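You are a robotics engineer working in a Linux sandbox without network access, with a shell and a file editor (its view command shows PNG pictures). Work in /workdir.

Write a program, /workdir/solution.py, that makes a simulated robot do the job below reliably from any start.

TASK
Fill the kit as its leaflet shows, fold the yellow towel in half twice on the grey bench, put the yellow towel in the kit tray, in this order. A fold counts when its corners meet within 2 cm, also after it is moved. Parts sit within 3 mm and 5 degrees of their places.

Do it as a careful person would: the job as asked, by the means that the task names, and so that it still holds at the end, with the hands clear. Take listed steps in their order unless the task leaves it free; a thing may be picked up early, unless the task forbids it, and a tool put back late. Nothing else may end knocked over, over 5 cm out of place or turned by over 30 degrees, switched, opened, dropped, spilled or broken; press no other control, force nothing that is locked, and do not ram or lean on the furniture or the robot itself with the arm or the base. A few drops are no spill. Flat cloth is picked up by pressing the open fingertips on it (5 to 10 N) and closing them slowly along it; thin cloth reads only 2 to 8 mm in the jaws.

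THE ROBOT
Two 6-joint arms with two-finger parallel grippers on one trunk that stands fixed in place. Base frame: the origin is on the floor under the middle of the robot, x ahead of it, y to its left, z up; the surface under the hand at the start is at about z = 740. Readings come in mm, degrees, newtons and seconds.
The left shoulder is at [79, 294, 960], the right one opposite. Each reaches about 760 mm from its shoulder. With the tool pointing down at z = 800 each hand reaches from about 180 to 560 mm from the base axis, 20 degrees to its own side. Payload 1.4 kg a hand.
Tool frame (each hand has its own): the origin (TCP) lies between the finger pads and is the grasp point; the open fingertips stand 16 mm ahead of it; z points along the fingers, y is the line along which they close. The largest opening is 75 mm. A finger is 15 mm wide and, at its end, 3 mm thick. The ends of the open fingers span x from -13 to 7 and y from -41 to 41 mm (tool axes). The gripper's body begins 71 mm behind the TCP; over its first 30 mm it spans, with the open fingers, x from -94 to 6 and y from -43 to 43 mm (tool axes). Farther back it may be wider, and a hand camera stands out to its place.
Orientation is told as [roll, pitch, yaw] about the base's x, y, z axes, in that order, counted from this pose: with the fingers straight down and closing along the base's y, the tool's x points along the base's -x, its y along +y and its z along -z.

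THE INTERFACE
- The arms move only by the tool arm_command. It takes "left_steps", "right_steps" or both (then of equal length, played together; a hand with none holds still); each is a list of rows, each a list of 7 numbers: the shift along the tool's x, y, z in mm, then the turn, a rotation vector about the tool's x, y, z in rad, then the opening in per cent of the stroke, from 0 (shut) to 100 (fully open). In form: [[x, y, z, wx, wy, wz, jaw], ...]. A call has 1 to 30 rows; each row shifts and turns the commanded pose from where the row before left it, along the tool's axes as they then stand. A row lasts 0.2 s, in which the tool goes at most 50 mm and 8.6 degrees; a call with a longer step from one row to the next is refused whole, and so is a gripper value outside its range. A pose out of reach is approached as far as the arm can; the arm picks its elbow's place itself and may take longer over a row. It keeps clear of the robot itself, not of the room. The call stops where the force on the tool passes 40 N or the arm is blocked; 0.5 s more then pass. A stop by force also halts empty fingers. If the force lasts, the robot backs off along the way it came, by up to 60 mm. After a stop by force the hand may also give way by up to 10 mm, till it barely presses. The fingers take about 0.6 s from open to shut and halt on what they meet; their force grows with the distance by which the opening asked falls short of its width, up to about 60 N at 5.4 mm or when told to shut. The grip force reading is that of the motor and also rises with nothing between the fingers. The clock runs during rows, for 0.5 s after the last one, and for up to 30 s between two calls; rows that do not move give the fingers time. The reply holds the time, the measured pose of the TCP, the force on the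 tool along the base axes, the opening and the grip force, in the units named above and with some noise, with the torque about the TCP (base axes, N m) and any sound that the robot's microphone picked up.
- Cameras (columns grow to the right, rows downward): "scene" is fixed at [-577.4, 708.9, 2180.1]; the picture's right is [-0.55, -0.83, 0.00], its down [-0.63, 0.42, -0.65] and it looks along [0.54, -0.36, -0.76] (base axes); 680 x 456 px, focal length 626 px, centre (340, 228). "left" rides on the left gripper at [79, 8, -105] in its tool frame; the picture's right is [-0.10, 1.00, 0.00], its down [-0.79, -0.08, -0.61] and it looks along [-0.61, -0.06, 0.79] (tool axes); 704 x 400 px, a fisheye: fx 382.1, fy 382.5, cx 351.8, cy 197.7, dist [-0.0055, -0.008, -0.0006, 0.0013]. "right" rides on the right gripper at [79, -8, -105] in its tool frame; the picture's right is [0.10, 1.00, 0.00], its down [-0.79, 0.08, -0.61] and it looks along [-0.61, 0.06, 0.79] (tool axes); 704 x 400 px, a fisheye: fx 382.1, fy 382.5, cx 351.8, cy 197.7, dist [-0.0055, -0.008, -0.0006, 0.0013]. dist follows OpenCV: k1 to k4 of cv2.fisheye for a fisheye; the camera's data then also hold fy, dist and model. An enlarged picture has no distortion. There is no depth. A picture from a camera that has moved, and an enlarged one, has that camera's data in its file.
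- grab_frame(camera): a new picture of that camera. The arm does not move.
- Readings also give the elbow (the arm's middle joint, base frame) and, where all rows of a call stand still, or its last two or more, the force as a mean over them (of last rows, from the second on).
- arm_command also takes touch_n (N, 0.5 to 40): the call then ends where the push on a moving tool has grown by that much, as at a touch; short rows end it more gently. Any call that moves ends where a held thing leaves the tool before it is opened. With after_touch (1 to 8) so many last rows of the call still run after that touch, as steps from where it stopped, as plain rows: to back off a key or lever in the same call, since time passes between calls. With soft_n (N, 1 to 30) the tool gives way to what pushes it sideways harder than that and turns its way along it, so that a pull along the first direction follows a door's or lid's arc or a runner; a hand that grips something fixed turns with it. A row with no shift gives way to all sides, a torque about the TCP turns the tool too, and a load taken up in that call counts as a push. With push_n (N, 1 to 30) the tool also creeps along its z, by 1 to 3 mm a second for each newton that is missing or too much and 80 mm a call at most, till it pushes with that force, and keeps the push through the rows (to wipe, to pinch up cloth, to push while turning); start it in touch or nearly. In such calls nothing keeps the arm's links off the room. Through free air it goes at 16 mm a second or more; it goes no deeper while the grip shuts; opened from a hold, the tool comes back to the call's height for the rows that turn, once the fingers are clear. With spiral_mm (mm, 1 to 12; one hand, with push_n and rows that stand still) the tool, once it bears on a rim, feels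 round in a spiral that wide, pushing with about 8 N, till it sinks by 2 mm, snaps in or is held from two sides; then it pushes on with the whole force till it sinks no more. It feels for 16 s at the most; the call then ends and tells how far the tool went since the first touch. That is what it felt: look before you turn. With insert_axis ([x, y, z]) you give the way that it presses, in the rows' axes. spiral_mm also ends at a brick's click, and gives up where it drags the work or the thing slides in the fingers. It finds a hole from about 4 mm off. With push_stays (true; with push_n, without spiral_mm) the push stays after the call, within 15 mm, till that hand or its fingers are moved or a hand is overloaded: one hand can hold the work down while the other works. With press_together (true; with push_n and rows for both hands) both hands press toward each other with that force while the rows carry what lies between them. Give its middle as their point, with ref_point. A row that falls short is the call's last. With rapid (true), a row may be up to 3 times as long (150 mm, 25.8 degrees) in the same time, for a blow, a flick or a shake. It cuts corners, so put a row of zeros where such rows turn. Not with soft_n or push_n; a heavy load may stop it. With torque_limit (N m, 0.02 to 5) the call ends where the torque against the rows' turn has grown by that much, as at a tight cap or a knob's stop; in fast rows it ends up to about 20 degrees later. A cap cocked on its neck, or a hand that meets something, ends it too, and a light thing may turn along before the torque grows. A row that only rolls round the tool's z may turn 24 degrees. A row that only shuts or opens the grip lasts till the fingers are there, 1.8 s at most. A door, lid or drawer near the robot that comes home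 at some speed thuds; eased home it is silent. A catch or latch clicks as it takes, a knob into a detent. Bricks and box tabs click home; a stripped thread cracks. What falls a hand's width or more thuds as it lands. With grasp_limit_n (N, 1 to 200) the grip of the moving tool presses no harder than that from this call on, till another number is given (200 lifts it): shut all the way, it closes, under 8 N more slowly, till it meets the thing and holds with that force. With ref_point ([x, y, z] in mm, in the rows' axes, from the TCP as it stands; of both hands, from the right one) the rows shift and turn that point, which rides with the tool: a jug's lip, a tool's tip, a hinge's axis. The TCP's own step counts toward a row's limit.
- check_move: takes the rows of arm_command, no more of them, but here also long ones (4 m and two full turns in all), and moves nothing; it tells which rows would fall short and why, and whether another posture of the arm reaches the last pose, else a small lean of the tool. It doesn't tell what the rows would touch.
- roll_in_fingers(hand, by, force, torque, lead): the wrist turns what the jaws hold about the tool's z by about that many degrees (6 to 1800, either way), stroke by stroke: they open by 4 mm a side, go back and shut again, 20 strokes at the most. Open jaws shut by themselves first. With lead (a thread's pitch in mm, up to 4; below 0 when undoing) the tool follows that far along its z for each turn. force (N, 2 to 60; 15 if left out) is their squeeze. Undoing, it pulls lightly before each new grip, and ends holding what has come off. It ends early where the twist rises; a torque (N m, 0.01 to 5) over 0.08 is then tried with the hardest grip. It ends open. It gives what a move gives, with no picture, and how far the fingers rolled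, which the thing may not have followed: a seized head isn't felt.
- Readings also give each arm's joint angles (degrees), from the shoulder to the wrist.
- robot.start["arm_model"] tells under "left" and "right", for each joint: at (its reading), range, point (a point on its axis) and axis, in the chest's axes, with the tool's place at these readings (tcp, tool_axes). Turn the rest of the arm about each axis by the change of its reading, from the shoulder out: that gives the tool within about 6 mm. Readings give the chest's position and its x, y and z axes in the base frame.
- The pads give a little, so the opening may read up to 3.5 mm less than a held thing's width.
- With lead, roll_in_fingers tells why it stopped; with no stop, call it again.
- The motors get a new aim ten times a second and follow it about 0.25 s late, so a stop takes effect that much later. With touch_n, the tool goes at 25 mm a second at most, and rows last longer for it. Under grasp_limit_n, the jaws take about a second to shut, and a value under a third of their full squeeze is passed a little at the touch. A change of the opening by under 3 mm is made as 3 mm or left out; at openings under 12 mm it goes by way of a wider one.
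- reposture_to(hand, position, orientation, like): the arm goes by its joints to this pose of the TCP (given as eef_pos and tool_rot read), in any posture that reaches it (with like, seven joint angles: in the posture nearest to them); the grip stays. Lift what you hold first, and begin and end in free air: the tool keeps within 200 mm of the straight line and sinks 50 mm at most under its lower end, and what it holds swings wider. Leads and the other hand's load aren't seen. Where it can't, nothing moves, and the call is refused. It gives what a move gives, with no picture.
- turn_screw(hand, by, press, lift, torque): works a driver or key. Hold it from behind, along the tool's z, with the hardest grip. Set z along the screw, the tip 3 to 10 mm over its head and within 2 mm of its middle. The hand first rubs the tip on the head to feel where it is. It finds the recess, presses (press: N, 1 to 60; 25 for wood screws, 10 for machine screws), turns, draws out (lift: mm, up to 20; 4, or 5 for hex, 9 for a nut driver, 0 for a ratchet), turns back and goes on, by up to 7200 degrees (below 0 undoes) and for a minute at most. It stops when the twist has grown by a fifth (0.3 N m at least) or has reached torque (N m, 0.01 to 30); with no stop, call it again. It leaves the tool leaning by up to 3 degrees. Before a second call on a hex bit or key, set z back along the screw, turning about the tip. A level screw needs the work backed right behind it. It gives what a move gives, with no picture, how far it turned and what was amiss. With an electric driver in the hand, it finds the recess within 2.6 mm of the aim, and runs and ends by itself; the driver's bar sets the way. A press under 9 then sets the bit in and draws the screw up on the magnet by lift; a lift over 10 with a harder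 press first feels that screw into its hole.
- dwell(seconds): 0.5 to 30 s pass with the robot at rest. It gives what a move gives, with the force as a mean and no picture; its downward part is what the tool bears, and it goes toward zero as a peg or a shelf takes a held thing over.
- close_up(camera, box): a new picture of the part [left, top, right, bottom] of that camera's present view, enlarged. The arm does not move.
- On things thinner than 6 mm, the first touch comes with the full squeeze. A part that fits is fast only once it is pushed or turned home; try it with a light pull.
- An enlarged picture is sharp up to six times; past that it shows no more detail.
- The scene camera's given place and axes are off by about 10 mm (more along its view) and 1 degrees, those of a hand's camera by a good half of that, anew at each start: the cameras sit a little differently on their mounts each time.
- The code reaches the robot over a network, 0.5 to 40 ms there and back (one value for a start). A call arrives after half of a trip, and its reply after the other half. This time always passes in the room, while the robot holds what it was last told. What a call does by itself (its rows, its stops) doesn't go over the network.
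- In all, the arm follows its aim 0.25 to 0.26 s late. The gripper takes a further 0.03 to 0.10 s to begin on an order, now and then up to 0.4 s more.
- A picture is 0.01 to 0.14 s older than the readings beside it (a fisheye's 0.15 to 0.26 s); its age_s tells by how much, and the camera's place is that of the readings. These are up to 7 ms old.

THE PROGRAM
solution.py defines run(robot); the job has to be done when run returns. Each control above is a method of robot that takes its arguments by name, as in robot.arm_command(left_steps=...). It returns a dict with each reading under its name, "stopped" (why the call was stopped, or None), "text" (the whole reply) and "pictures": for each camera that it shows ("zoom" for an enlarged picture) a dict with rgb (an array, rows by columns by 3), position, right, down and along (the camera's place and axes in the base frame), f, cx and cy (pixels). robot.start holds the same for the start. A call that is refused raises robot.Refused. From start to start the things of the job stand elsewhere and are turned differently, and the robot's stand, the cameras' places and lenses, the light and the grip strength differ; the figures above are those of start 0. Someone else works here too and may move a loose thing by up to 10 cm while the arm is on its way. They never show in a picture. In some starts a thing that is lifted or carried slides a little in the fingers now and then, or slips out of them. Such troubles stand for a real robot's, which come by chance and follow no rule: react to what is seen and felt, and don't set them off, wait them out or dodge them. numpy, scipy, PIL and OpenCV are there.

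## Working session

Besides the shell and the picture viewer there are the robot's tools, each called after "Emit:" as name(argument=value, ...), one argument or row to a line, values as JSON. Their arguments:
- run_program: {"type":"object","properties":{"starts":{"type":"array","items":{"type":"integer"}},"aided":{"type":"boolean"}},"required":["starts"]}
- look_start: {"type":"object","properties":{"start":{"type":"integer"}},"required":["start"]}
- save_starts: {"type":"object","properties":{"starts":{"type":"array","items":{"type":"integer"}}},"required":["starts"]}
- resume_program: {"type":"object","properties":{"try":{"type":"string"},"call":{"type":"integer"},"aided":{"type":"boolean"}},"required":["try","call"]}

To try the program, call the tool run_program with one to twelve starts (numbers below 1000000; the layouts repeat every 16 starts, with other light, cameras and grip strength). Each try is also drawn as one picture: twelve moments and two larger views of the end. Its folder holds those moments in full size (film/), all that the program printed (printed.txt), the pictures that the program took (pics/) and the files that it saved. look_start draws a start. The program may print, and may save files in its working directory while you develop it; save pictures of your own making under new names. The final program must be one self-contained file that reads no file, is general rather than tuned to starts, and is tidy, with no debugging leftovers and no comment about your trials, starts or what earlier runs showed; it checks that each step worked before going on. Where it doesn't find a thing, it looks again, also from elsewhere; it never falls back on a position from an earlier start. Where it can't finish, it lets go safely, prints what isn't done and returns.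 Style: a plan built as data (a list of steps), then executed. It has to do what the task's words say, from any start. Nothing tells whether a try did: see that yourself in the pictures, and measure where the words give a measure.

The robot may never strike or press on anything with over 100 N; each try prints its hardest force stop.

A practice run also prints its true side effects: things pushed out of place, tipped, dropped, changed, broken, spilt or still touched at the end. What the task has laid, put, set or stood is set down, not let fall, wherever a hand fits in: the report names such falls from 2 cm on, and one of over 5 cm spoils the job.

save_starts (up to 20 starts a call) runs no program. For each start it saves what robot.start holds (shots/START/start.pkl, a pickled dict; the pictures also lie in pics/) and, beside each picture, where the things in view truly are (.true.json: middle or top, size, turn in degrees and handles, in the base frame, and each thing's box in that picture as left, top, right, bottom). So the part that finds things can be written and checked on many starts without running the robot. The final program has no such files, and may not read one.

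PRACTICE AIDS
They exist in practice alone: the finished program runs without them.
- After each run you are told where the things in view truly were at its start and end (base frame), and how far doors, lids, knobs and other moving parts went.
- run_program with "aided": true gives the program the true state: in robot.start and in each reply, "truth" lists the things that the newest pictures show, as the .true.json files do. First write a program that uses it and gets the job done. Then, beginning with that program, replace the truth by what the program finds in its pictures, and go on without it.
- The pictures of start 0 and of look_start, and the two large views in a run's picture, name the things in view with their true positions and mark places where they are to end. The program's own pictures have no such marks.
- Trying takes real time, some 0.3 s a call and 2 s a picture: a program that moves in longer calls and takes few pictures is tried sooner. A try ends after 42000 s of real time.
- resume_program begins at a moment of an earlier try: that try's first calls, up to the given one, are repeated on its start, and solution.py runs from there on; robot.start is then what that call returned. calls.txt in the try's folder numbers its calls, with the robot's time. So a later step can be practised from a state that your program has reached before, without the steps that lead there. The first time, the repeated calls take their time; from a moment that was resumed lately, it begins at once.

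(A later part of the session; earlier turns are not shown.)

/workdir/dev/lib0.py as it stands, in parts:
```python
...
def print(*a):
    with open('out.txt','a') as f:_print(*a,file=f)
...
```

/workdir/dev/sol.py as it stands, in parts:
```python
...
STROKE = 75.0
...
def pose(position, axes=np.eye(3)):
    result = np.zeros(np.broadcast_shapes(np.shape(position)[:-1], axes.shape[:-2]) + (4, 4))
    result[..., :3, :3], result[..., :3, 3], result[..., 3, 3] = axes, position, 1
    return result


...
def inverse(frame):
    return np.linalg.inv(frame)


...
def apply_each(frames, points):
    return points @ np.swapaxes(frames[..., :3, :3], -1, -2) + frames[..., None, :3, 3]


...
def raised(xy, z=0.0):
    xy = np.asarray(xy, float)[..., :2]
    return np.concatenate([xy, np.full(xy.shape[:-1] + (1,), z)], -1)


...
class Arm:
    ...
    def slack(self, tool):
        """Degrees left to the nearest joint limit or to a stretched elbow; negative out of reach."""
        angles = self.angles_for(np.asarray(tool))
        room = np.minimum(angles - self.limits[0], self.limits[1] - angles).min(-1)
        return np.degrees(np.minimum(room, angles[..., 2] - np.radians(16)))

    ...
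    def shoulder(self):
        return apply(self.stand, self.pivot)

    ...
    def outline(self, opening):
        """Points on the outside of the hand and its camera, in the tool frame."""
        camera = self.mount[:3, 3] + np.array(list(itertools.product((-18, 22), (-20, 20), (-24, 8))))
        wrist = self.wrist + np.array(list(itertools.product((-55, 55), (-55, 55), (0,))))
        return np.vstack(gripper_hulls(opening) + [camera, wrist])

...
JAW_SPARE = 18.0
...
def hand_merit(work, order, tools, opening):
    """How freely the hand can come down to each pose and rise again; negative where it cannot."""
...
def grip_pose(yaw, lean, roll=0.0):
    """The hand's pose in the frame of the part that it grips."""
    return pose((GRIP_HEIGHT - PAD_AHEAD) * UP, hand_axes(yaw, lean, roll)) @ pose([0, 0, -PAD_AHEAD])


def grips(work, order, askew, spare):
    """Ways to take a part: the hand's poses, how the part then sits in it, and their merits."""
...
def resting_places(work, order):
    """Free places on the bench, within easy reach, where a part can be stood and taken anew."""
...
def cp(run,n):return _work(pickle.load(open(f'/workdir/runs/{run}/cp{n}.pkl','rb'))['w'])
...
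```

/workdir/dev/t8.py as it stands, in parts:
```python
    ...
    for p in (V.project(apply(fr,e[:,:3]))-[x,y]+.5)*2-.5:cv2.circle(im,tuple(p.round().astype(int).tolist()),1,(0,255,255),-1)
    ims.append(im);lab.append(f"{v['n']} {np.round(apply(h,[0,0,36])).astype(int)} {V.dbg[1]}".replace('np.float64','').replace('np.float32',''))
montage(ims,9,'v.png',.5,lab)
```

View /workdir/dev/v.png

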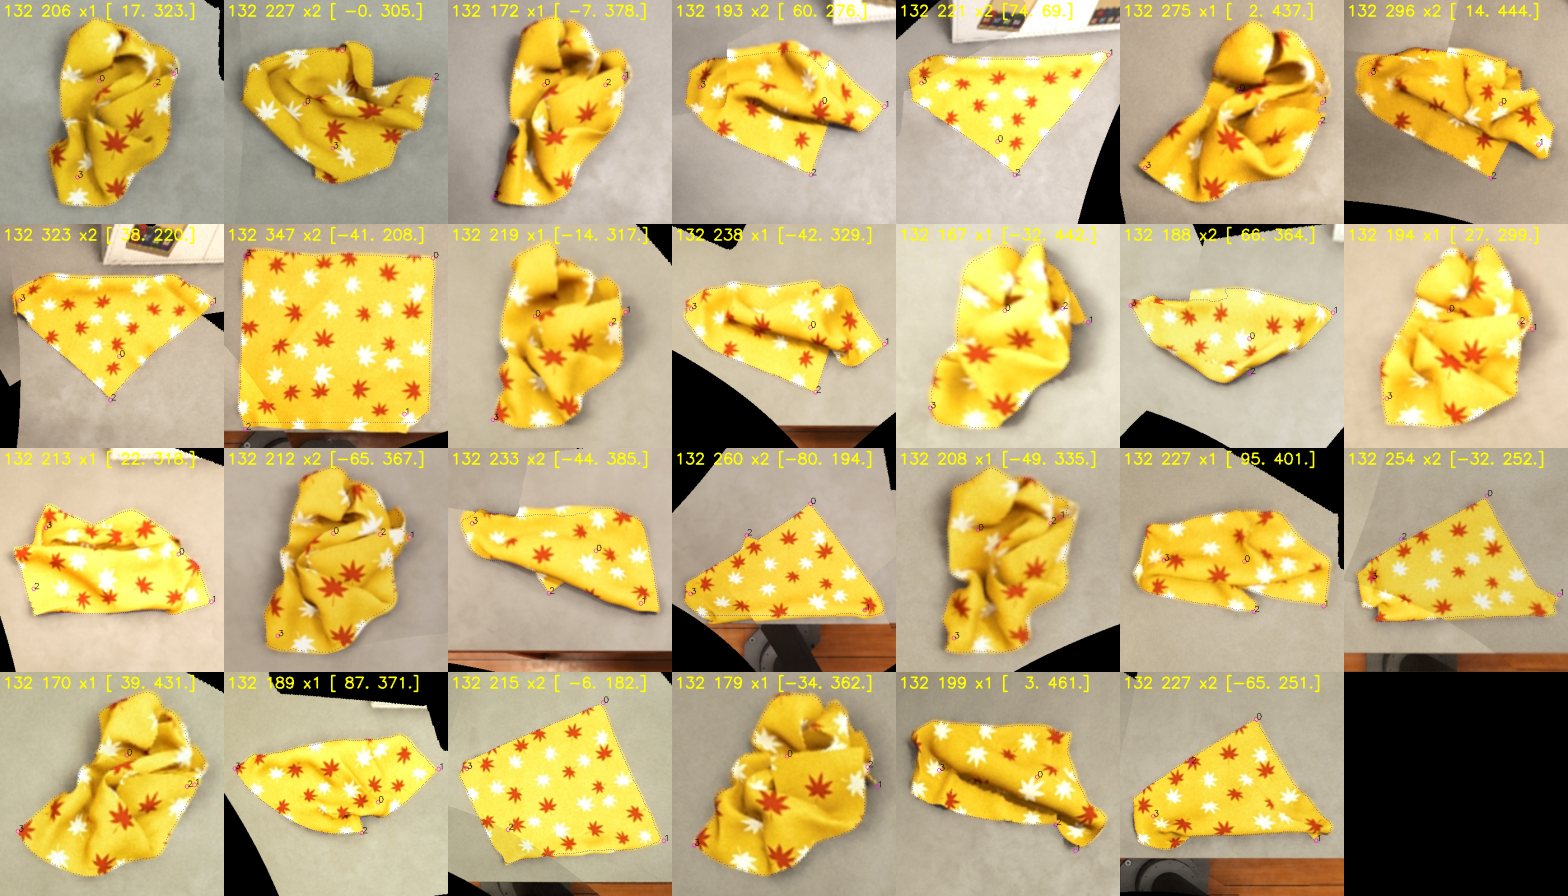

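```bash
cd /workdir && cat src/f_kit.py | sed -n '26,298p'
```

```text
def hand_merit(work, order, tools, opening):
    """How freely the hand can come down to each pose and rise again; negative where it cannot."""
    arm = work.right
    above = shifted(tools, CARRY_HEIGHT * UP)
    merit = np.min([arm.slack(tools) - 1.5, arm.slack(above) - 1.5,
                    arm.body_room(tools) - 6, arm.body_room(above) - 6], 0)
    shape = hand_points(arm, opening)
    points, margin = apply_each(tools[merit > 0], shape), np.where(shape[:, 2] > -10, 0, 6)
    rooms = [points[..., 2] - margin - 1, work.leaflet_room(points) - 6, parts_room(work, points, order) - 3,
             work.tray_room(points) - margin + 1]
    merit[merit > 0] = np.minimum(merit[merit > 0], np.min(rooms, (0, 2), initial=8))
    return merit


def grip_pose(yaw, lean, roll=0.0):
    """The hand's pose in the frame of the part that it grips."""
    return pose((GRIP_HEIGHT - PAD_AHEAD) * UP, hand_axes(yaw, lean, roll)) @ pose([0, 0, -PAD_AHEAD])


def grips(work, order, askew, spare):
    """Ways to take a part: the hand's poses, how the part then sits in it, and their merits."""
    part = work.parts[order]
    yaws = np.arange(0, 360, 10) if order.kind == "jar" else np.add.outer(np.arange(0, 360, 90), askew)
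    leans = np.arange(-180, 180, 4) if part.fallen else np.arange(-24, 57, 4)
    yaw, lean, roll = (axis.ravel() for axis in np.meshgrid(yaws, leans, np.arange(-12, 13, 4)))
    tools = part.frame @ grip_pose(yaw, lean, roll)
    slew = wrapped(yaw, 90) * (order.kind == "stamp")
    holds = inverse(grip_pose(yaw - slew, lean))
    merit = hand_merit(work, order, tools, 2 * HALF_WIDTH[order.kind] + spare)
    fit = merit > 0
    return tools[fit], holds[fit], (merit - 0.1 * abs(lean) - 0.5 * abs(roll) - 0.3 * abs(slew))[fit]


def seats(work, order):
    """The poses in which a part may sit in its pocket."""
    yaws = np.arange(0, 360, 15) if order.kind == "jar" else np.zeros(1)
    return work.tray @ order.frame @ pose([0, 0, 0], turn(np.radians(yaws)[:, None] * UP))


def resting_places(work, order):
    """Free places on the bench, within easy reach, where a part can be stood and taken anew."""
    arm = work.right
    points = raised(grid(*BENCH + [[50, 50], [0, -700]], 20), 15).reshape(-1, 3)
    room = np.min([parts_room(work, points, order), work.tray_room(points), work.leaflet_room(points)], 0)
    ease = np.minimum(room, 70) - 0.3 * abs(length(points[:, :2] - arm.shoulder[:2]) - 370)
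    chosen = raised(points[room > 40][np.argsort(-ease[room > 40])[:12]])
    return np.array([pose(place, yawed(yaw)) for place in chosen for yaw in range(0, 360, 30)]).reshape(-1, 4, 4)


def lying_places(work, order):
    """Places where a part that cannot be stood up in one go can be laid on its side."""
    sides = np.array([twist([0, 0, HALF_WIDTH[order.kind], 0, 90, 0]) @ pose(-PART_HEIGHT / 2 * UP, yawed(yaw))
                      for yaw in range(0, 360, 90)])
    return (resting_places(work, order)[:, None] @ sides).reshape(-1, 4, 4)


def best_goal(work, order, hold, goals):
    """The one among these poses of a part that is easiest to reach with the part so held, or None."""
    tools = goals @ inverse(hold)
    merit = hand_merit(work, order, tools, 2 * HALF_WIDTH[order.kind] + 8)
    effort = abs(work.right.angles_for(tools)[:, 5]) + abs(heading(goals[:, :3, 0])) / 100
    top_outward = np.sum(goals[:, :3, 2] * unit(goals[:, :3, 3] - work.right.shoulder) * [1, 1, 0], 1)
    ease = np.where(merit > 0, merit - effort + 10 * top_outward, -np.inf)
    return goals[np.argmax(ease)] if (merit > 0).any() else None


def plan_transfer(work, order, destination, spare):
    """The best grip, hold and goal that take a part to one of the poses that `destination` gives."""
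    if work.parts[order].fallen and destination is seats:
        return None
    tools, holds, merits = grips(work, order, [0] if destination is seats else np.arange(-40, 41, 10), spare)
    goals = destination(work, order)
    lowest = apply_each(goals[:4, None] @ inverse(holds), work.right.outline(STROKE / 2))[..., 2].min(-1)
    usable = np.flatnonzero((lowest > 3).any(0))
    for k in usable[np.argsort(-merits[usable])][:150]:
        goal = best_goal(work, order, holds[k], goals)
        if goal is not None:
            return tools[k], holds[k], goal
    return None


def holding(arm, order):
    return arm.width > 2 * HALF_WIDTH[order.kind] - 6


def seen_hold(view, tool, kind, hold):
    """How the part sits in the hand by this picture; it may have slid or swung in the fingers."""
    frame = fit_part(view, tool, kind, tool @ hold, (9, 1, 14, 0, 21, 0))
    return hold if frame is None else inverse(tool) @ frame


def drawn_back(tool, share=1.0):
    """The pose from which the hand goes in for this grip."""
    return shifted(tool @ pose([0, 0, -24 * share]), 18 * share * UP)


def aim(work, order, tool):
    """Look at the part from just above; returns the corrected grip, or None if the part is elsewhere."""
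    arm, expected = work.right, work.parts[order]
    work.tag = 'hover'
    view = work.look(arm)
    noticed = not expected.fallen and order in notice_parts(work, view, expected.place + [[-130], [130]])
    distance, angle = gap(expected.frame, work.parts[order].frame)
    if distance > 8 or angle > 10:
        log('moved', distance, angle)
        return None
    frame = fit_part(view, arm.tool, order.kind, work.parts[order].frame, (14, 12, 14, 0, 0, 0))
    log('take', order.kind, round(heading(order.tint)), expected.place, noticed, view.dbg)
    if frame is None and not noticed:
        find_parts(work, [order])
        return None
    return shifted(tool, (work.parts[order].frame if frame is None else frame)[:3, 3] - expected.frame[:3, 3])


def take(work, order, tool, spare):
    """Grip the part and lift it; returns whether it is in the hand."""
    arm = work.right
    arm.jaw = 2 * HALF_WIDTH[order.kind] + spare
    work.swing(arm, drawn_back(tool), GRIP_HEIGHT + CARRY_HEIGHT)
    tool = aim(work, order, tool)
    if tool is None:
        return False
    work.move({arm: [drawn_back(tool, 0.65), shifted(tool, 1.5 * UP)]}, step=10, rest=1)
    work.settle({arm: tool}, 3, 2)
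    work.set_jaws({arm: 0}, grasp_limit_n=40)
    work.move({arm: [shifted(tool, CARRY_HEIGHT * UP)]}, step=18)
    if holding(arm, order):
        del work.parts[order]
    return holding(arm, order)


def tray_near(work, view):
    """The tray's pose as this picture shows it, if it is still where it was."""
    return track_tray(view, work.tray, (12, 8, 5, 3, 2, 2), work.taken, (10, 10, 3, 1, 1, 3))


def line_up(work, order, hold, seat):
    """Bring the held part just over its pocket; returns how it is held and where the seat is."""
    arm, tray = work.right, work.tray
    for clearance in (22, 18):
        view = work.look(arm)
        VIEWS[-1].update(hold=hold, kind=order.kind)
        hold = seen_hold(view, arm.tool, order.kind, hold)
        d = view.dbg
        view.hide(body_points(order.kind, arm.tool @ hold, 2), 2)
        tray = tray_near(work, view)
        log('  hold', *d, 'tray', view.dbg)
        if tray is None or not holding(arm, order):
            return hold, None
        work.tray = levelled(tray)
        work.move({arm: [shifted(tray @ seat @ inverse(hold), clearance * UP)]}, step=12, rest=1)
    return hold, tray @ seat


def sink(work, hold, seat):
    """Lower the part into its pocket; if it lands on the foam, try again a little to each side."""
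    arm, goal = work.right, seat @ inverse(hold)
    depth = FOAM_TOP - TRAY_FLOOR

    def offset():
        return (inverse(seat) @ arm.tool @ hold)[:3, 3]

    o = []
    for aside in [np.zeros(2), *2.2 * toward(heading(goal[:3, 0]) + np.array([0, 180, 90, 270]))]:
        above = shifted(goal, raised(aside, depth + 4))
        work.move({arm: [above]}, step=4, rest=1)
        work.settle({arm: above}, 1.8, 2)
        work.move({arm: [shifted(arm.aim, raised(0.4 * (above - arm.tool)[:2, 3], -depth - 1))]}, step=4, rest=1)
        o.append(offset())
        if offset()[2] < depth - 4:
            work.move({arm: [shifted(arm.aim, -5 * UP)]}, step=3, rest=1)
        if offset()[2] < 3:
            log('  down', len(o), *o, offset(), SETTLE[-2:])
            return True
    log('  stuck', *o)
    return False


def is_seated(work, view, order):
    """Whether the picture shows the part down in its pocket, the right way round."""
    tray = tray_near(work, view)
    seat = (work.tray if tray is None else tray) @ order.frame
    for part in parts_in(work, view, seat[:2, 3] + [[-40], [40]], seat[2, 3]):
        distance, angle = gap(seat, part.turned_like(order).frame)
        log('  seated', view.dbg, round(distance, 1), round(angle, 1), part.dbg)
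        if order_for(work, part) is order and distance < 2.5 and (order.kind == "jar" or angle < 4):
            return True
    return False


def insert(work, order, hold, seat):
    """Put the held part into its pocket, and take it up again as long as it does not sit well."""
    arm, width = work.right, 2 * HALF_WIDTH[order.kind]
    seat = inverse(work.tray) @ seat
    for _ in range(3):
        above = shifted(work.tray @ seat @ inverse(hold), (CARRY_HEIGHT - TRAY_FLOOR) * UP)
        if not (work.swing(arm, above, GRIP_HEIGHT + CARRY_HEIGHT) and holding(arm, order)):
            break
        work.tag = 'held'
        hold, place = line_up(work, order, hold, seat)
        if place is None:
            refind_tray(work, arm)
        elif sink(work, hold, place):
            goal = arm.tool
            work.move({arm: [goal]})
            work.set_jaws({arm: width + 8})
            work.move({arm: [shifted(goal, 25 * UP)]}, step=9)
            arm.jaw = width + JAW_SPARE
            work.move({arm: [shifted(goal, 55 * UP)]}, rest=2)
            work.filled.add(order)
            work.tag = 'done'
            if is_seated(work, work.look(arm), order):
                return
            work.filled.remove(order)
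            work.move({arm: [shifted(goal, 4 * UP)]}, step=12, rest=1)
            work.set_jaws({arm: 0})
    set_down(work, order, hold, best_goal(work, order, hold, resting_places(work, order)))


def set_down(work, order, hold, place):
    """Stand the held part on the bench, and see where it is."""
    arm = work.right
    if holding(arm, order):
        if place is None:
            raise Failure(f"there is no room to set the {order.kind} down")
        work.swing(arm, shifted(place @ inverse(hold), 22 * UP), GRIP_HEIGHT + CARRY_HEIGHT)
        goal = place @ inverse(seen_hold(work.look(arm), arm.tool, order.kind, hold))
        work.move({arm: [shifted(goal, 8 * UP), shifted(goal, -UP)]}, step=5, rest=1)
        work.set_jaws({arm: 2 * HALF_WIDTH[order.kind] + JAW_SPARE})
        work.move({arm: [shifted(goal, 45 * UP)]}, step=15, rest=2)
        work.tag = 'rest'
        if order in notice_parts(work, work.look(arm), place[:2, 3] + [[-80], [80]]):
            return
    find_parts(work, [order])


def fill_pockets(work, kind):
    """Put all parts of this kind into their pockets, the nearest first."""
    for _ in range(25):
        pending = [order for order in work.parts if order.kind == kind]
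        if not pending:
            return
        pending.sort(key=lambda order: length(work.parts[order].place - work.right.shoulder[:2]))
        for destination, spare, order in itertools.product((seats, resting_places, lying_places),
                                                           (JAW_SPARE, JAW_SPARE / 2), pending):
            transfer = plan_transfer(work, order, destination, spare)
            if transfer:
                break
        else:
            raise Failure(f"no {kind} that is left can be reached")
        tool, hold, goal = transfer
        log('plan', destination.__name__, np.degrees(np.arccos(-tool[2, 2])))
        if take(work, order, tool, spare):
            (insert if destination is seats else set_down)(work, order, hold, goal)
    raise Failure(f"not every {kind} went into its pocket")


def check_kit(work):
    """See that every part sits in its pocket; those that do not count as loose again."""
    doubtful = list(work.orders)
    for within in (400, 330, 290):
        tops = apply(work.tray, raised([order.place for order in doubtful], TRAY_FLOOR + PART_HEIGHT))
        marks = np.vstack([foam_marks(work)[::4], (tops[:, None] + raised(25 * section("jar", 4)[0])).reshape(-1, 3)])
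        work.face(work.right, marks, border=30, within=within, steepness=0.8)
        work.tag = 'kit'
        view = work.look(work.right)
        doubtful = [order for order in doubtful if not is_seated(work, view, order)]
        log('kit', len(doubtful))
        if not doubtful:
            return
    work.filled -= set(doubtful)
    raise Failure(f"{len(doubtful)} of the kit's parts are not in their pockets")
```

```bash
cd /workdir && sed 's/\.\([] ,]\)/\1/g' runs/132_start13/out.txt | awk -F: '$1>85' | cut -c1-110 | head -70
```

```text
86: take stamp -128 [-94.7 -152.4] True [0, 0, 0, 0, 0, 0], 0.71, 0.86
91:  hold [-1 0 -2 0 0 0] 0.65 0.87 tray 221, 0.99
93:  hold [1 0 0 0 0 0] 0.65 0.86 tray 203, 1.0
98:  down 1 [-0.3 0.8 2.4] [-0.5 0.8 -1.4] [3.3, 1.6]
103:  seated 196, 1.0 0.9 0.5 0.86, 40, 0.26
103: plan seats 8.53e-07
105: take stamp -72 [18.7 -212.4] True [0, 0, 0, 0, 0, 0], 0.75, 0.96
110:  hold [-3 0 -4 0 0 0] 0.61 0.89 tray 183, 0.98
112:  hold [0 0 0 0 0 0] 0.59 0.83 tray 161, 0.99
118:  down 1 [0.5 0.1 3.1] [0.3 -0.1 -0] [3.4, 2.1]
123:  seated 165, 1.0 0.7 0.7 0.92, 40, 0.22
123: plan resting_places 40.00
125: take stamp 90 [243.5 -186.3] False [-1, -1, 0, 0, 0, 0], 0.62, 0.82
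139: plan seats 0.0
141: take stamp 90 [-31.5 -388] True [0, 0, 0, 0, 0, 0], 0.75, 0.86
146:  hold [1 0 0 0 0 0] 0.66 0.78 tray 174, 0.99
148:  hold [1 0 0 0 0 0] 0.62 0.68 tray 156, 1.0
154:  down 1 [-0.7 0.2 2.4] [-0.6 0.5 -0.8] [4.7, 2.7]
159:  seated 155, 1.0 0.7 0.3 0.92, 40, 0.21
159: plan resting_places 48.12
161: take stamp 4 [274.9 -103] False [-1, 0, 0, 0, 0, 0], 0.67, 0.85
165: STOP stopped in row 9 right hand: the held thing left the tool; the commanded pose is now the measured on
175: fallen [123.5 -130.2 20] 0.69 [124.8, -137.1, 14], [-0, 1, 0]
175: plan lying_places 1.99
177: take stamp 4 [125.5 -157] False [-1, 0, 2, 0, 0, 0], 0.48, 0.66
191: fallen [-7.9 -264 20] 0.67 [-10.4, -270.4, 14], [0.5, 0.9, 0]
191: plan lying_places 2.00
194: take stamp 4 [-20.4 -287.8] False [-1, 0, 0, 0, 0, 0], 0.69, 0.95
208: fallen [-5.1 -261.9 20] 0.72 [-10.7, -270 , 14], [0.5, 0.9, 0]
208: plan lying_places 2.00
211: take stamp 4 [-20.7 -287.3] False [0, 0, 0, 0, 0, 0], 0.67, 0.95
214: plan lying_places 2.00
216: take stamp 4 [-20.7 -287.3] False [12, -12, -2, 0, 0, 0], 0.19, 0.21
220: fallen [-21.1 -241.7 20] 0.70 [-26.5, -246.4, 14], [0.8, 0.6, 0]
220: plan lying_places 1.99
222: take stamp 4 [-42.2 -258.7] False [-2, -1, 0, 0, 0, 0], 0.7, 1.0
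238: fallen [-7.8 -231.5 20] 0.71 [-14.3, -231.8, 14], [1, 0, 0]
238: plan lying_places 1.99
240: take stamp 4 [-34.3 -231.8] False [0, 2, 0, 0, 0, 0], 0.72, 0.99
253: fallen [-5.9 -230 20] 0.72 [-12.7, -230.4, 14], [1, -0, 0]
253: plan lying_places 1.99
255: take stamp 4 [-32.7 -229.7] False [-1, 0, 0, 0, 0, 0], 0.73, 1.0
260: STOP stopped in row 4 right hand: the held thing left the tool; the commanded pose is now the measured on
278: fallen [42 -233.1 20] 0.66 [56.7, -232.4, 20], [0, 0, -1]
278: FAIL put the stamps in their pockets no stamp that is left can be reached
279: CP next 5 fill_pockets t 483.4 403
279: real time 403
```

```bash
cd /workdir && sed 's/\.\([] ,]\)/\1/g' runs/132_start7/out.txt | awk -F: '$1>130' | grep -v -E "hold|seated|down 1" | cut -c1-110 | head -36; sed -n '1,281p' src/d_parts.py
```

```text
144: plan resting_places 32.00
146: take stamp 89 [158.6 -252.5] False [-14, 8, -14, 0, 0, 0], 0.26, 0.46
148: plan resting_places 44.00
150: take stamp 89 [202.6 -218.5] False [0, -3, 0, 0, 0, 0], 0.64, 0.95
163: plan seats 0.0
165: take stamp 89 [-72.2 -387.4] True [0, 0, 0, 0, 0, 0], 0.74, 0.91
169: STOP stopped in row 8 right hand: the held thing left the tool; the commanded pose is now the measured on
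174: fallen [-17.4 -193.5 20] 0.69 [-24 , -198.4, 14], [0.7, 0.7, 0]
174: plan lying_places 1.99
176: take stamp 89 [-38.9 -211.8] False [-1, -2, 0, 0, 0, 0], 0.66, 0.93
189: fallen [-44.2 -310.9 20] 0.65 [-51.7, -309.7, 14], [1, 0, 0]
189: plan lying_places 1.99
191: take stamp 89 [-71.7 -309.7] False [1, 0, 0, 0, 0, 0], 0.73, 0.95
194: STOP stopped in row 3 right hand: the held thing left the tool; the commanded pose is now the measured on
195: plan lying_places 1.99
197: take stamp 89 [-71.7 -309.7] False [1, 0, 0, 0, 0, 0], 0.72, 0.97
210: fallen [-40.9 -311.2 20] 0.71 [-51.5, -311.2, 14], [1, 0, 0]
210: plan lying_places 1.99
212: take stamp 89 [-71.5 -311.2] False [0, 0, 0, 0, 0, 0], 0.74, 0.96
226: fallen [-43.1 -309.2 20] 0.72 [-49.8, -309.5, 14], [1, 0, 0]
226: plan lying_places 1.99
228: take stamp 89 [-69.8 -309.5] False [1, 1, 0, 0, 0, 0], 0.73, 0.96
241: fallen [-45.5 -307.1 20] 0.74 [-50.9, -308.9, 14], [1, 0, 0]
241: plan lying_places 1.99
243: take stamp 89 [-70.9 -308.9] False [0, 0, 0, 0, 0, 0], 0.75, 1.0
258: fallen [-42.6 -310.3 20] 0.73 [-52.2, -310.5, 14], [1, 0, 0]
258: plan lying_places 1.99
260: take stamp 89 [-72.2 -310.5] False [0, 0, 0, 0, 0, 0], 0.75, 0.96
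273: fallen [-45 -311.6 20] 0.72 [-53.4, -312.2, 19], [1, 0, 0]
273: plan lying_places 10.00
275: take stamp 89 [-73.4 -312.2] False [0, 0, 4, 0, 0, 0], 0.69, 0.99
290: fallen [-45.8 -309.7 20] 0.69 [-50.8, -309.4, 14], [1, 0, 0]
290: plan lying_places 1.99
292: take stamp 89 [-70.8 -310.1] False [0, 0, 0, 0, 0, 0], 0.74, 0.95
305: fallen [-47.8 -310.1 20] 0.70 [-52, -311, 14], [1, 0, 0]
305: plan lying_places 1.99


# ---------------------------------------------------------------- finding the parts

LABEL_TINT = 0.14 * toward(40)
# Half width and height of the lines that run round a part, from its foot to its top.
RINGS = {"jar": [(15.3, 0), (16, 26.5), (17, 32), (17, 40)], "stamp": [(13, 0), (14, 12), (14, 40)]}


@dataclass(eq=False)
class Part:
    """A jar or a stamp. Its frame stands in the middle of its foot; a fallen one shows no motif."""

    kind: str
    tint: np.ndarray
    frame: np.ndarray
    motif: np.ndarray = None

    @property
    def place(self):
        return self.frame[:2, 3]

    @property
    def middle(self):
        return apply(self.frame, PART_HEIGHT / 2 * UP)

    @property
    def fallen(self):
        return self.motif is None

    def unlikeness(self, other):
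        """Degrees between the hues of two parts; far more for parts of different kinds."""
        return abs(wrapped(heading(self.tint) - heading(other.tint))) + 360 * (self.kind != other.kind)

    def motif_fits(self, model):
        """How well this part's motif matches the model's, turned by none, one, two or three quarters."""
        mine, theirs = (cv2.GaussianBlur(part.motif, (0, 0), 1.2) for part in (self, model))
        return np.array([cv2.matchTemplate(np.rot90(mine, -k).copy(), theirs[5:-5, 5:-5], cv2.TM_CCOEFF_NORMED).max()
                         for k in range(4)]) * (self.kind == "stamp")

    def turned_like(self, model):
        """This part with its frame turned so that its motif lies in it as the model's does."""
        quarters = int(np.argmax(self.motif_fits(model)))
        return Part(self.kind, self.tint, self.frame @ pose([0, 0, 0], yawed(90 * quarters)),
                    np.rot90(self.motif, -quarters))


def chroma(colours):
    """Where colours lie on the colour wheel: hue as the direction, saturation as the length."""
    return colours @ toward(np.array([0, 120, 240])) / (colours.max(-1, keepdims=True) + 0.08)


def balanced(work, view):
    """The picture in units of the bench's own grey."""
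    points = grid(*BENCH, 8)
    colours, seen = view.colours(raised(points))
    seen &= (abs(points[..., 1] - work.tray[1, 3]) > TRAY_HALF[1] + 20) & (points[..., 0] < 220)
    seen &= colours[..., 2] > 0.4 * colours[..., 0]
    colours = colours[seen] if seen.sum() > 50 else view.rgb.reshape(-1, 3)
    blueness = (colours[:, 2] + 1.0) / (colours[:, 0] + 1.0)
    greyest = colours[(blueness >= np.percentile(blueness, 40)) & (blueness <= np.percentile(blueness, 80))]
    return (cv2.GaussianBlur(view.rgb, (0, 0), 0.6) / np.median(greyest, 0)).astype(np.float32)


def top_outline(kind, count=40):
    shape, normals = section(kind, count)
    return np.c_[raised(HALF_WIDTH[kind] * shape, PART_HEIGHT), raised(normals)]


def outline_scores(plan, kind, yaw):
    """How well the outline of a part's top fits at each cell of a plan with 1 mm cells."""
    outline = top_outline(kind, 20).reshape(-1, 2, 3) @ yawed(yaw).T
    total, edges = 0, {}
    for (x, y, _), normal in outline:
        direction = round(float(heading(normal))) % 180
        if direction not in edges:
            c, s = toward(direction).tolist()
            step = np.sqrt(abs(c * c * plan[0] + 2 * c * s * plan[1] + s * s * plan[2]))
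            edges[direction] = step / (step + 0.05)
        total = total + np.roll(edges[direction], (-round(x), -round(y)), (0, 1))
    return total / len(outline)


def describe(kind, frame, colours_at):
    """A part with the tint and the motif of its top; `colours_at` gives the colours of points."""
    points = raised(grid([-12, -12], [12, 12], 0.5), PART_HEIGHT)
    top = colours_at(apply(frame, points))
    tints = chroma(top)[length(points[..., :2]) < 12]
    return Part(kind, np.average(tints, 0, length(tints) ** 3 + 1e-9), frame, top.min(-1))


def parts_in(work, view, area, foot=0.0):
    """The upright parts in that area, with their feet at that height, whose tops the picture shows."""
    image = balanced(work, view)
    logarithm = np.log(image + 0.25)
    places = raised(grid(*area, 1.0), foot)
    pixels = view.project(places + PART_HEIGHT * UP)
    along_x, along_y = np.gradient(cv2.GaussianBlur(sample(logarithm, pixels), (0, 0), 0.7), axis=(0, 1))
    plain = cv2.erode(sample(view.clear, pixels), np.ones((3, 3)))
    plan = [plain * np.sum(a * b, -1) for a, b in ((along_x, along_x), (along_x, along_y), (along_y, along_y))]
    colourful = length(cv2.blur(chroma(sample(image, pixels)), (21, 21)))
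    found = []
    for kind, yaws, least in (("jar", [0], 0.17), ("stamp", range(0, 90, 6), 0.08)):
        scores = np.array([outline_scores(plan, kind, yaw) for yaw in yaws])
        best = scores.max(0) * (colourful > least)
        peaks = np.argwhere((best > 0.5) & (best == ndimage.maximum_filter(best, 7)))
        for row, column in sorted(peaks.tolist(), key=lambda cell: -best[tuple(cell)])[:50]:
            guess = pose(places[row, column], yawed(yaws[np.argmax(scores[:, row, column])]))
            close = 0.8 + 0.6 * view.focal[0] / length(view.eye - guess[:3, 3] - PART_HEIGHT * UP)
            frame, fitting, _ = fit_edges(view, 100 * logarithm, guess, lambda eye: top_outline(kind),
                                          (3, 2), [3, 3, 0, 0, 0, 5 * (kind == "stamp")], close)
            part = describe(kind, frame, lambda points: sample(image, view.project(points)))
            rough = np.std((part.motif - cv2.GaussianBlur(part.motif, (0, 0), 4))[5:-5, 5:-5])
            part.dbg = (best[row, column], fitting, round(float(rough), 3))
            if fitting >= 28 and (rough < 0.03 if kind == "jar" else rough > 0.04 and part.motif.max() > 0.5):
                found.append((best[row, column] + fitting / 100, part))
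    parts = []
    for _, part in sorted(found, key=lambda entry: -entry[0]):
        if all(length(part.place - other.place) > 26 for other in parts):
            parts.append(part)
    return parts


def body_points(kind, frame, margin=0.0):
    """Points round a part's foot and top."""
    shape = section("jar", 12)[0] if kind == "jar" else toward(np.arange(45, 360, 90)) * np.sqrt(2)
    return apply(frame, np.vstack([raised(shape * (HALF_WIDTH[kind] + margin), z) for z in (0, PART_HEIGHT)]))


def part_edges(kind, eye):
    """A part's edges as seen from `eye`: rows of a point, its outward side and the edge's direction."""
    shape, normals = section(kind, 40)
    facing = np.sum((eye[:2] - HALF_WIDTH[kind] * shape) * normals, 1) > 0
    edges = []
    for half, z in RINGS[kind]:
        whole = z == np.clip(eye[2], 0, PART_HEIGHT)
        edges.append(np.c_[raised(half * shape, z), raised(normals), raised(left_of(normals))][facing | whole])
    if kind == "jar":
        spread = np.degrees(np.arccos(min(1, 16 / length(eye[:2]))))
        corners, heights = 16 * toward(heading(eye) + np.array([-spread, spread])), np.linspace(3, 24, 7)
    else:
        corners, heights = 14 * np.array([[1, 1], [1, -1], [-1, -1], [-1, 1]]), np.linspace(14, 38, 8)
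        corners = corners[(np.sign(corners) * eye[:2] > 14).any(1)]
    edges += [np.r_[corner, z, unit(corner), 0, UP] for corner in corners for z in heights]
    return np.vstack(edges)


def contrasts(view, blur=1.0):
    return 100 * np.log(cv2.GaussianBlur(np.float32(view.rgb), (0, 0), blur) + 12)


def edge_scores(view, image, kind, frames, width=1.5):
    """For poses of a part that are turned much alike: how sharp its edges are, and how plain beyond them."""
    middle = frames[len(frames) // 2]
    edges = part_edges(kind, apply(inverse(middle), view.eye))
    pixels, across = view.project(apply_each(frames, edges[:, :3])), edge_normals(view, middle, edges)[1]
    beyond = sample(image, pixels + width * across)
    steps, ripples = length(beyond - sample(image, pixels - width * across)), length(np.diff(beyond, axis=1))
    return np.mean(steps / (steps + 15), 1) - 0.5 * np.mean(ripples / (ripples + 30), 1)


def fit_part(view, pivot, kind, frame, spans):
    """The part's pose by this picture, or None; `spans` limit the search along and about the pivot's axes."""
    image, place = contrasts(view), inverse(pivot) @ frame
    slides = np.array(list(itertools.product(*(range(-span, span + 1, step)
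                                               for span, step in zip(spans, (1, 1, 2, 3, 3, 3))))))
    trials = pivot @ pose(slides[:, :3], turn(np.radians(slides[:, 3:])))
    change = length(slides * [1, 1, 1, 0.6, 0.6, 0.6])
    scores = edge_scores(view, image, kind, trials @ place) - 0.08 * change / (change + 6)
    edges = part_edges(kind, apply(inverse(trials[np.argmax(scores)] @ place), view.eye))
    edges = np.c_[apply(place, edges[:, :3]), edges[:, 3:6] @ place[:3, :3].T, edges[:, 6:] @ place[:3, :3].T]
    whole = copy.copy(view)
    whole.clear = np.ones_like(view.clear)
    best, _, share = fit_edges(whole, image, trials[np.argmax(scores)], lambda eye: edges, (4, 3, 2),
                               np.array(spans) / 12 + [1, 1, 0.5, 0.3, 0.3, 0.3], 1.0)
    view.dbg = (slides[np.argmax(scores)], round(float(scores.max()), 2), round(share, 2))
    VIEWS[-1].update(fit=best @ place, kind=kind, guess=frame)
    return best @ place if share > 0.5 and scores.max() > 0.42 else None


def order_for(work, part):
    """The leaflet's part that this one is, or None."""
    order = min(work.orders, key=lambda order: part.unlikeness(order) - 100 * part.motif_fits(order).max())
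    return order if part.unlikeness(order) < 55 else None


def notice_parts(work, view, area):
    """Note the loose parts that the picture shows in that area; returns their orders."""
    noticed = []
    for part in parts_in(work, view, np.clip(area, *BENCH)):
        top = apply(part.frame, PART_HEIGHT * UP)
        order = order_for(work, part)
        if (order is not None and order not in [*noticed, *work.filled] and unit(view.eye - top)[2] > 0.5
                and work.leaflet_room(top) > 10 and work.tray_room(part.middle) > 8
                and edge_scores(view, contrasts(view), part.kind, part.frame[None])[0] > 0.55):
            work.parts[order] = part.turned_like(order)
            noticed.append(order)
    return noticed


def known_frames(work, but):
    """Where all parts but one are, loose or in their pockets."""
    frames = {order: part.frame for order, part in work.parts.items()}
    frames.update({order: work.tray @ order.frame for order in work.filled})
    return {order: frame for order, frame in frames.items() if order is not but}


def tinted_spots(work, view, order):
    """Places where the picture shows the order's colour on something other than a known part."""
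    tints = chroma(balanced(work, view))
    paint = unit(order.tint - LABEL_TINT * (order.kind == "stamp"))
    tinted = np.uint8(view.clear * (tints @ paint > np.maximum(0.93 * length(tints), 0.22)))
    for other, frame in known_frames(work, order).items():
        outline = view.project(body_points(other.kind, frame, 4))
        cv2.fillConvexPoly(tinted, cv2.convexHull(np.clip(outline, -9000, 9000).astype(np.int32)), 0)
    _, _, stats, middles = cv2.connectedComponentsWithStats(cv2.morphologyEx(tinted, cv2.MORPH_OPEN, np.ones((4, 4))))
    spots = view.onto(middles, 20)
    areas = stats[:, cv2.CC_STAT_AREA] * (length(spots - view.eye) / view.focal[0]) ** 2
    likely = ((areas > 200) & (areas < 3000) & (work.leaflet_room(spots) > 5)
              & (np.clip(spots[:, :2], *BENCH) == spots[:, :2]).all(1))
    return spots[likely][np.argsort(-areas[likely])]


def fallen_part(view, order, spot):
    """The part at that spot, however it lies, or None; level poses count as more likely than tilted ones."""
    kind, coarse, fine = order.kind, contrasts(view, 2.0), contrasts(view)
    half = HALF_WIDTH[kind]
    matches = []
    for tilt, yaw in itertools.product((90, 0, 180, 70, 110, 45, 20), range(0, 360, 10)):
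        if tilt % 180 or yaw < (90 if kind == "stamp" else 1):
            heights = np.array([0, TRAY_FLOOR, FOAM_TOP]) + (half if tilt == 90 else PART_HEIGHT / 2)
            middles = [view.onto(view.project(spot), z) + raised(grid([-14, -14], [14, 14], 2)) for z in heights]
            axes = Rotation.from_euler("ZY", [yaw, tilt], degrees=True).as_matrix()
            frames = pose(np.reshape(middles, (-1, 3)), axes) @ pose(-PART_HEIGHT / 2 * UP)
            doubt = 0.12 * bool(tilt % 90) + 0.06 * (tilt % 180 == 0)
            scores = edge_scores(view, coarse, kind, frames, 3.0)
            matches.append((scores.max() - doubt, doubt, frames[np.argmax(scores)]))
    nudges = np.array([twist([x, y, 0, 0, 0, yaw]) for x, y, yaw in
                       itertools.product(np.linspace(-2, 2, 7), np.linspace(-2, 2, 7), range(-6, 7, 2))])
    best, least = None, 0.48
    for _, doubt, frame in sorted(matches, key=lambda match: -match[0])[:20]:
        pivot = pose(apply(frame, PART_HEIGHT / 2 * UP))
        frames = pivot @ nudges @ inverse(pivot) @ frame
        scores = edge_scores(view, fine, kind, frames) - doubt
        if scores.max() > least:
            best, least = Part(kind, order.tint, frames[np.argmax(scores)]), scores.max()
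    log('fallen', spot, least, None if best is None else (best.middle, best.frame[:3, 2]))
    return best


def find_fallen(work, order, view):
    """Take a close look at each patch of the order's colour, till one of them proves to be the part."""
    for spot in tinted_spots(work, view, order)[:3]:
        work.face(work.right, spot + raised(grid([-30, -30], [30, 30], 60)).reshape(-1, 3), border=50, within=330)
        work.tag = 'fallen'
        near = work.look(work.right)
        if order in notice_parts(work, near, spot[:2] + [[-60], [60]]):
            return True
        spots = [other for other in tinted_spots(work, near, order) if length(other - spot) < 40]
        part = fallen_part(near, order, spots[0]) if spots else None
        if part is not None:
            work.parts[order] = part
            return True
    return False


def find_parts(work, orders=None):
    """Look for the parts beside the tray, then all over the bench, till all of them are seen."""
    missing = [order for order in orders or work.orders if order not in work.filled]
    beside, everywhere = np.array([BENCH[0] + 30, [290, -140]]), BENCH + [[30, 30], [-130, -500]]
    for area, within in ((beside, 420), (everywhere, 450), (beside, 330), (everywhere, 350)):
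        points = raised(grid(*area, 35), PART_HEIGHT).reshape(-1, 3)
        points = points[work.leaflet_room(points) > 20]
        for view in work.survey(work.right, points, 6, border=40, within=within, steepness=0.65):
            noticed = notice_parts(work, view, area + [[-50], [50]])
            missing = [order for order in missing if order not in noticed]
            if orders or within != 420:
                missing = [order for order in missing if not find_fallen(work, order, view)]
            if not missing:
                return
    raise Failure(f"{len(missing)} of the kit's parts could not be found")
```

```bash
cd /workdir/dev && ls ../runs/132_start7 | grep cp; grep -n -E "^(GRIP_HEIGHT|PAD_AHEAD|CARRY|JAW_SPARE|PART_HEIGHT|HALF_WIDTH)" ../src/*.py; cat > r3.py <<'EOF'
from sol import *
import glob,time
n=max(int(f.split('cp')[-1][:-4]) for f in glob.glob('../runs/132_start7/cp*'))
w=cp('132_start7',n);o=list(w.parts)[0];p=w.parts[o];print(p.frame,w.right.shoulder)
t=time.time()
tools,holds,merits=grips(w,o,np.arange(-40,41,10),JAW_SPARE)
goals=resting_places(w,o);print(len(tools),len(goals))
lowest = apply_each(goals[:4, None] @ inverse(holds), w.right.outline(STROKE / 2))[..., 2].min(-1)
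usable = np.flatnonzero((lowest > 3).any(0));print(len(usable))
L=lambda T:np.degrees(np.arctan2(-T[...,2,0],-T[...,2,2])).round()
print(Counter(L(tools)));print(Counter(zip(L(tools[usable]),L(inverse(holds[usable])))))
for k in usable[::max(1,len(usable)//8)]:
  T=goals@inverse(holds[k]);print(L(tools[k]),hand_merit(w,o,T,36).max(),w.right.slack(T).max())
print(time.time()-t)
for r in range(200,660,40):
  T=pose(raised(w.right.shoulder[:2]+[r,-50]))
  ls=np.arange(-90,91,4);P=w.parts;w.parts={}
  print(r,[(y,(lambda m:(m.min(),m.max()) if len(m) else None)(ls[hand_merit(w,o,T@grip_pose(y,ls),36)>0])) for y in (0,-45,-90,90)]);w.parts=P
EOF
python3 r3.py | sed 's/np.float64//g; s/np.int64//g'
```

```text
cp12.pkl
cp21.pkl
cp464.pkl
cp7.pkl
cp85.pkl
../src/b_tray.py:10:PART_HEIGHT = 40.0
../src/b_tray.py:11:HALF_WIDTH = {"jar": 17.0, "stamp": 14.0}
../src/f_kit.py:5:GRIP_HEIGHT, PAD_AHEAD, CARRY_HEIGHT = 36.0, 8.0, 54.0
../src/f_kit.py:6:JAW_SPARE = 18.0
[[   0.     0.     1.   -69.8]
 [   0.     1.     0.  -310.6]
 [  -1.     0.     0.    14. ]
 [   0.     0.     0.     1. ]] [-428.4 -296.6  217.3]
149 144
0
Counter({(-2.0): 9, (2.0): 9, (-18.0): 7, (-14.0): 7, (-10.0): 7, (-6.0): 7, (6.0): 7, (10.0): 7, (14.0): 7, (18.0): 7, (22.0): 7, (26.0): 7, (30.0): 7, (34.0): 7, (38.0): 7, (42.0): 7, (46.0): 7, (-1.0): 4, (0.0): 4, (1.0): 4, (3.0): 4, (4.0): 4, (5.0): 4, (-3.0): 2})
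Counter()
0.3561248779296875
200 [(0, ((-42), (10))), (-45, ((-42), (14))), (-90, ((-42), (50))), (90, ((-42), (26)))]
240 [(0, ((-42), (14))), (-45, ((-42), (46))), (-90, ((-42), (50))), (90, ((-42), (30)))]
280 [(0, ((-34), (46))), (-45, ((-42), (54))), (-90, ((-42), (54))), (90, ((-42), (34)))]
320 [(0, ((-30), (54))), (-45, ((-34), (54))), (-90, ((-42), (54))), (90, ((-42), (38)))]
360 [(0, ((-22), (54))), (-45, ((-26), (54))), (-90, ((-42), (54))), (90, ((-42), (42)))]
400 [(0, ((-14), (54))), (-45, ((-18), (54))), (-90, ((-42), (54))), (90, ((-42), (46)))]
440 [(0, ((-6), (54))), (-45, ((-10), (54))), (-90, ((-42), (54))), (90, ((-42), (46)))]
480 [(0, ((6), (54))), (-45, ((2), (54))), (-90, ((-30), (54))), (90, ((-42), (38)))]
520 [(0, ((14), (54))), (-45, ((14), (54))), (-90, None), (90, None)]
560 [(0, ((22), (54))), (-45, ((26), (54))), (-90, None), (90, None)]
600 [(0, ((30), (54))), (-45, ((38), (54))), (-90, None), (90, None)]
640 [(0, ((42), (54))), (-45, ((50), (54))), (-90, None), (90, None)]
```

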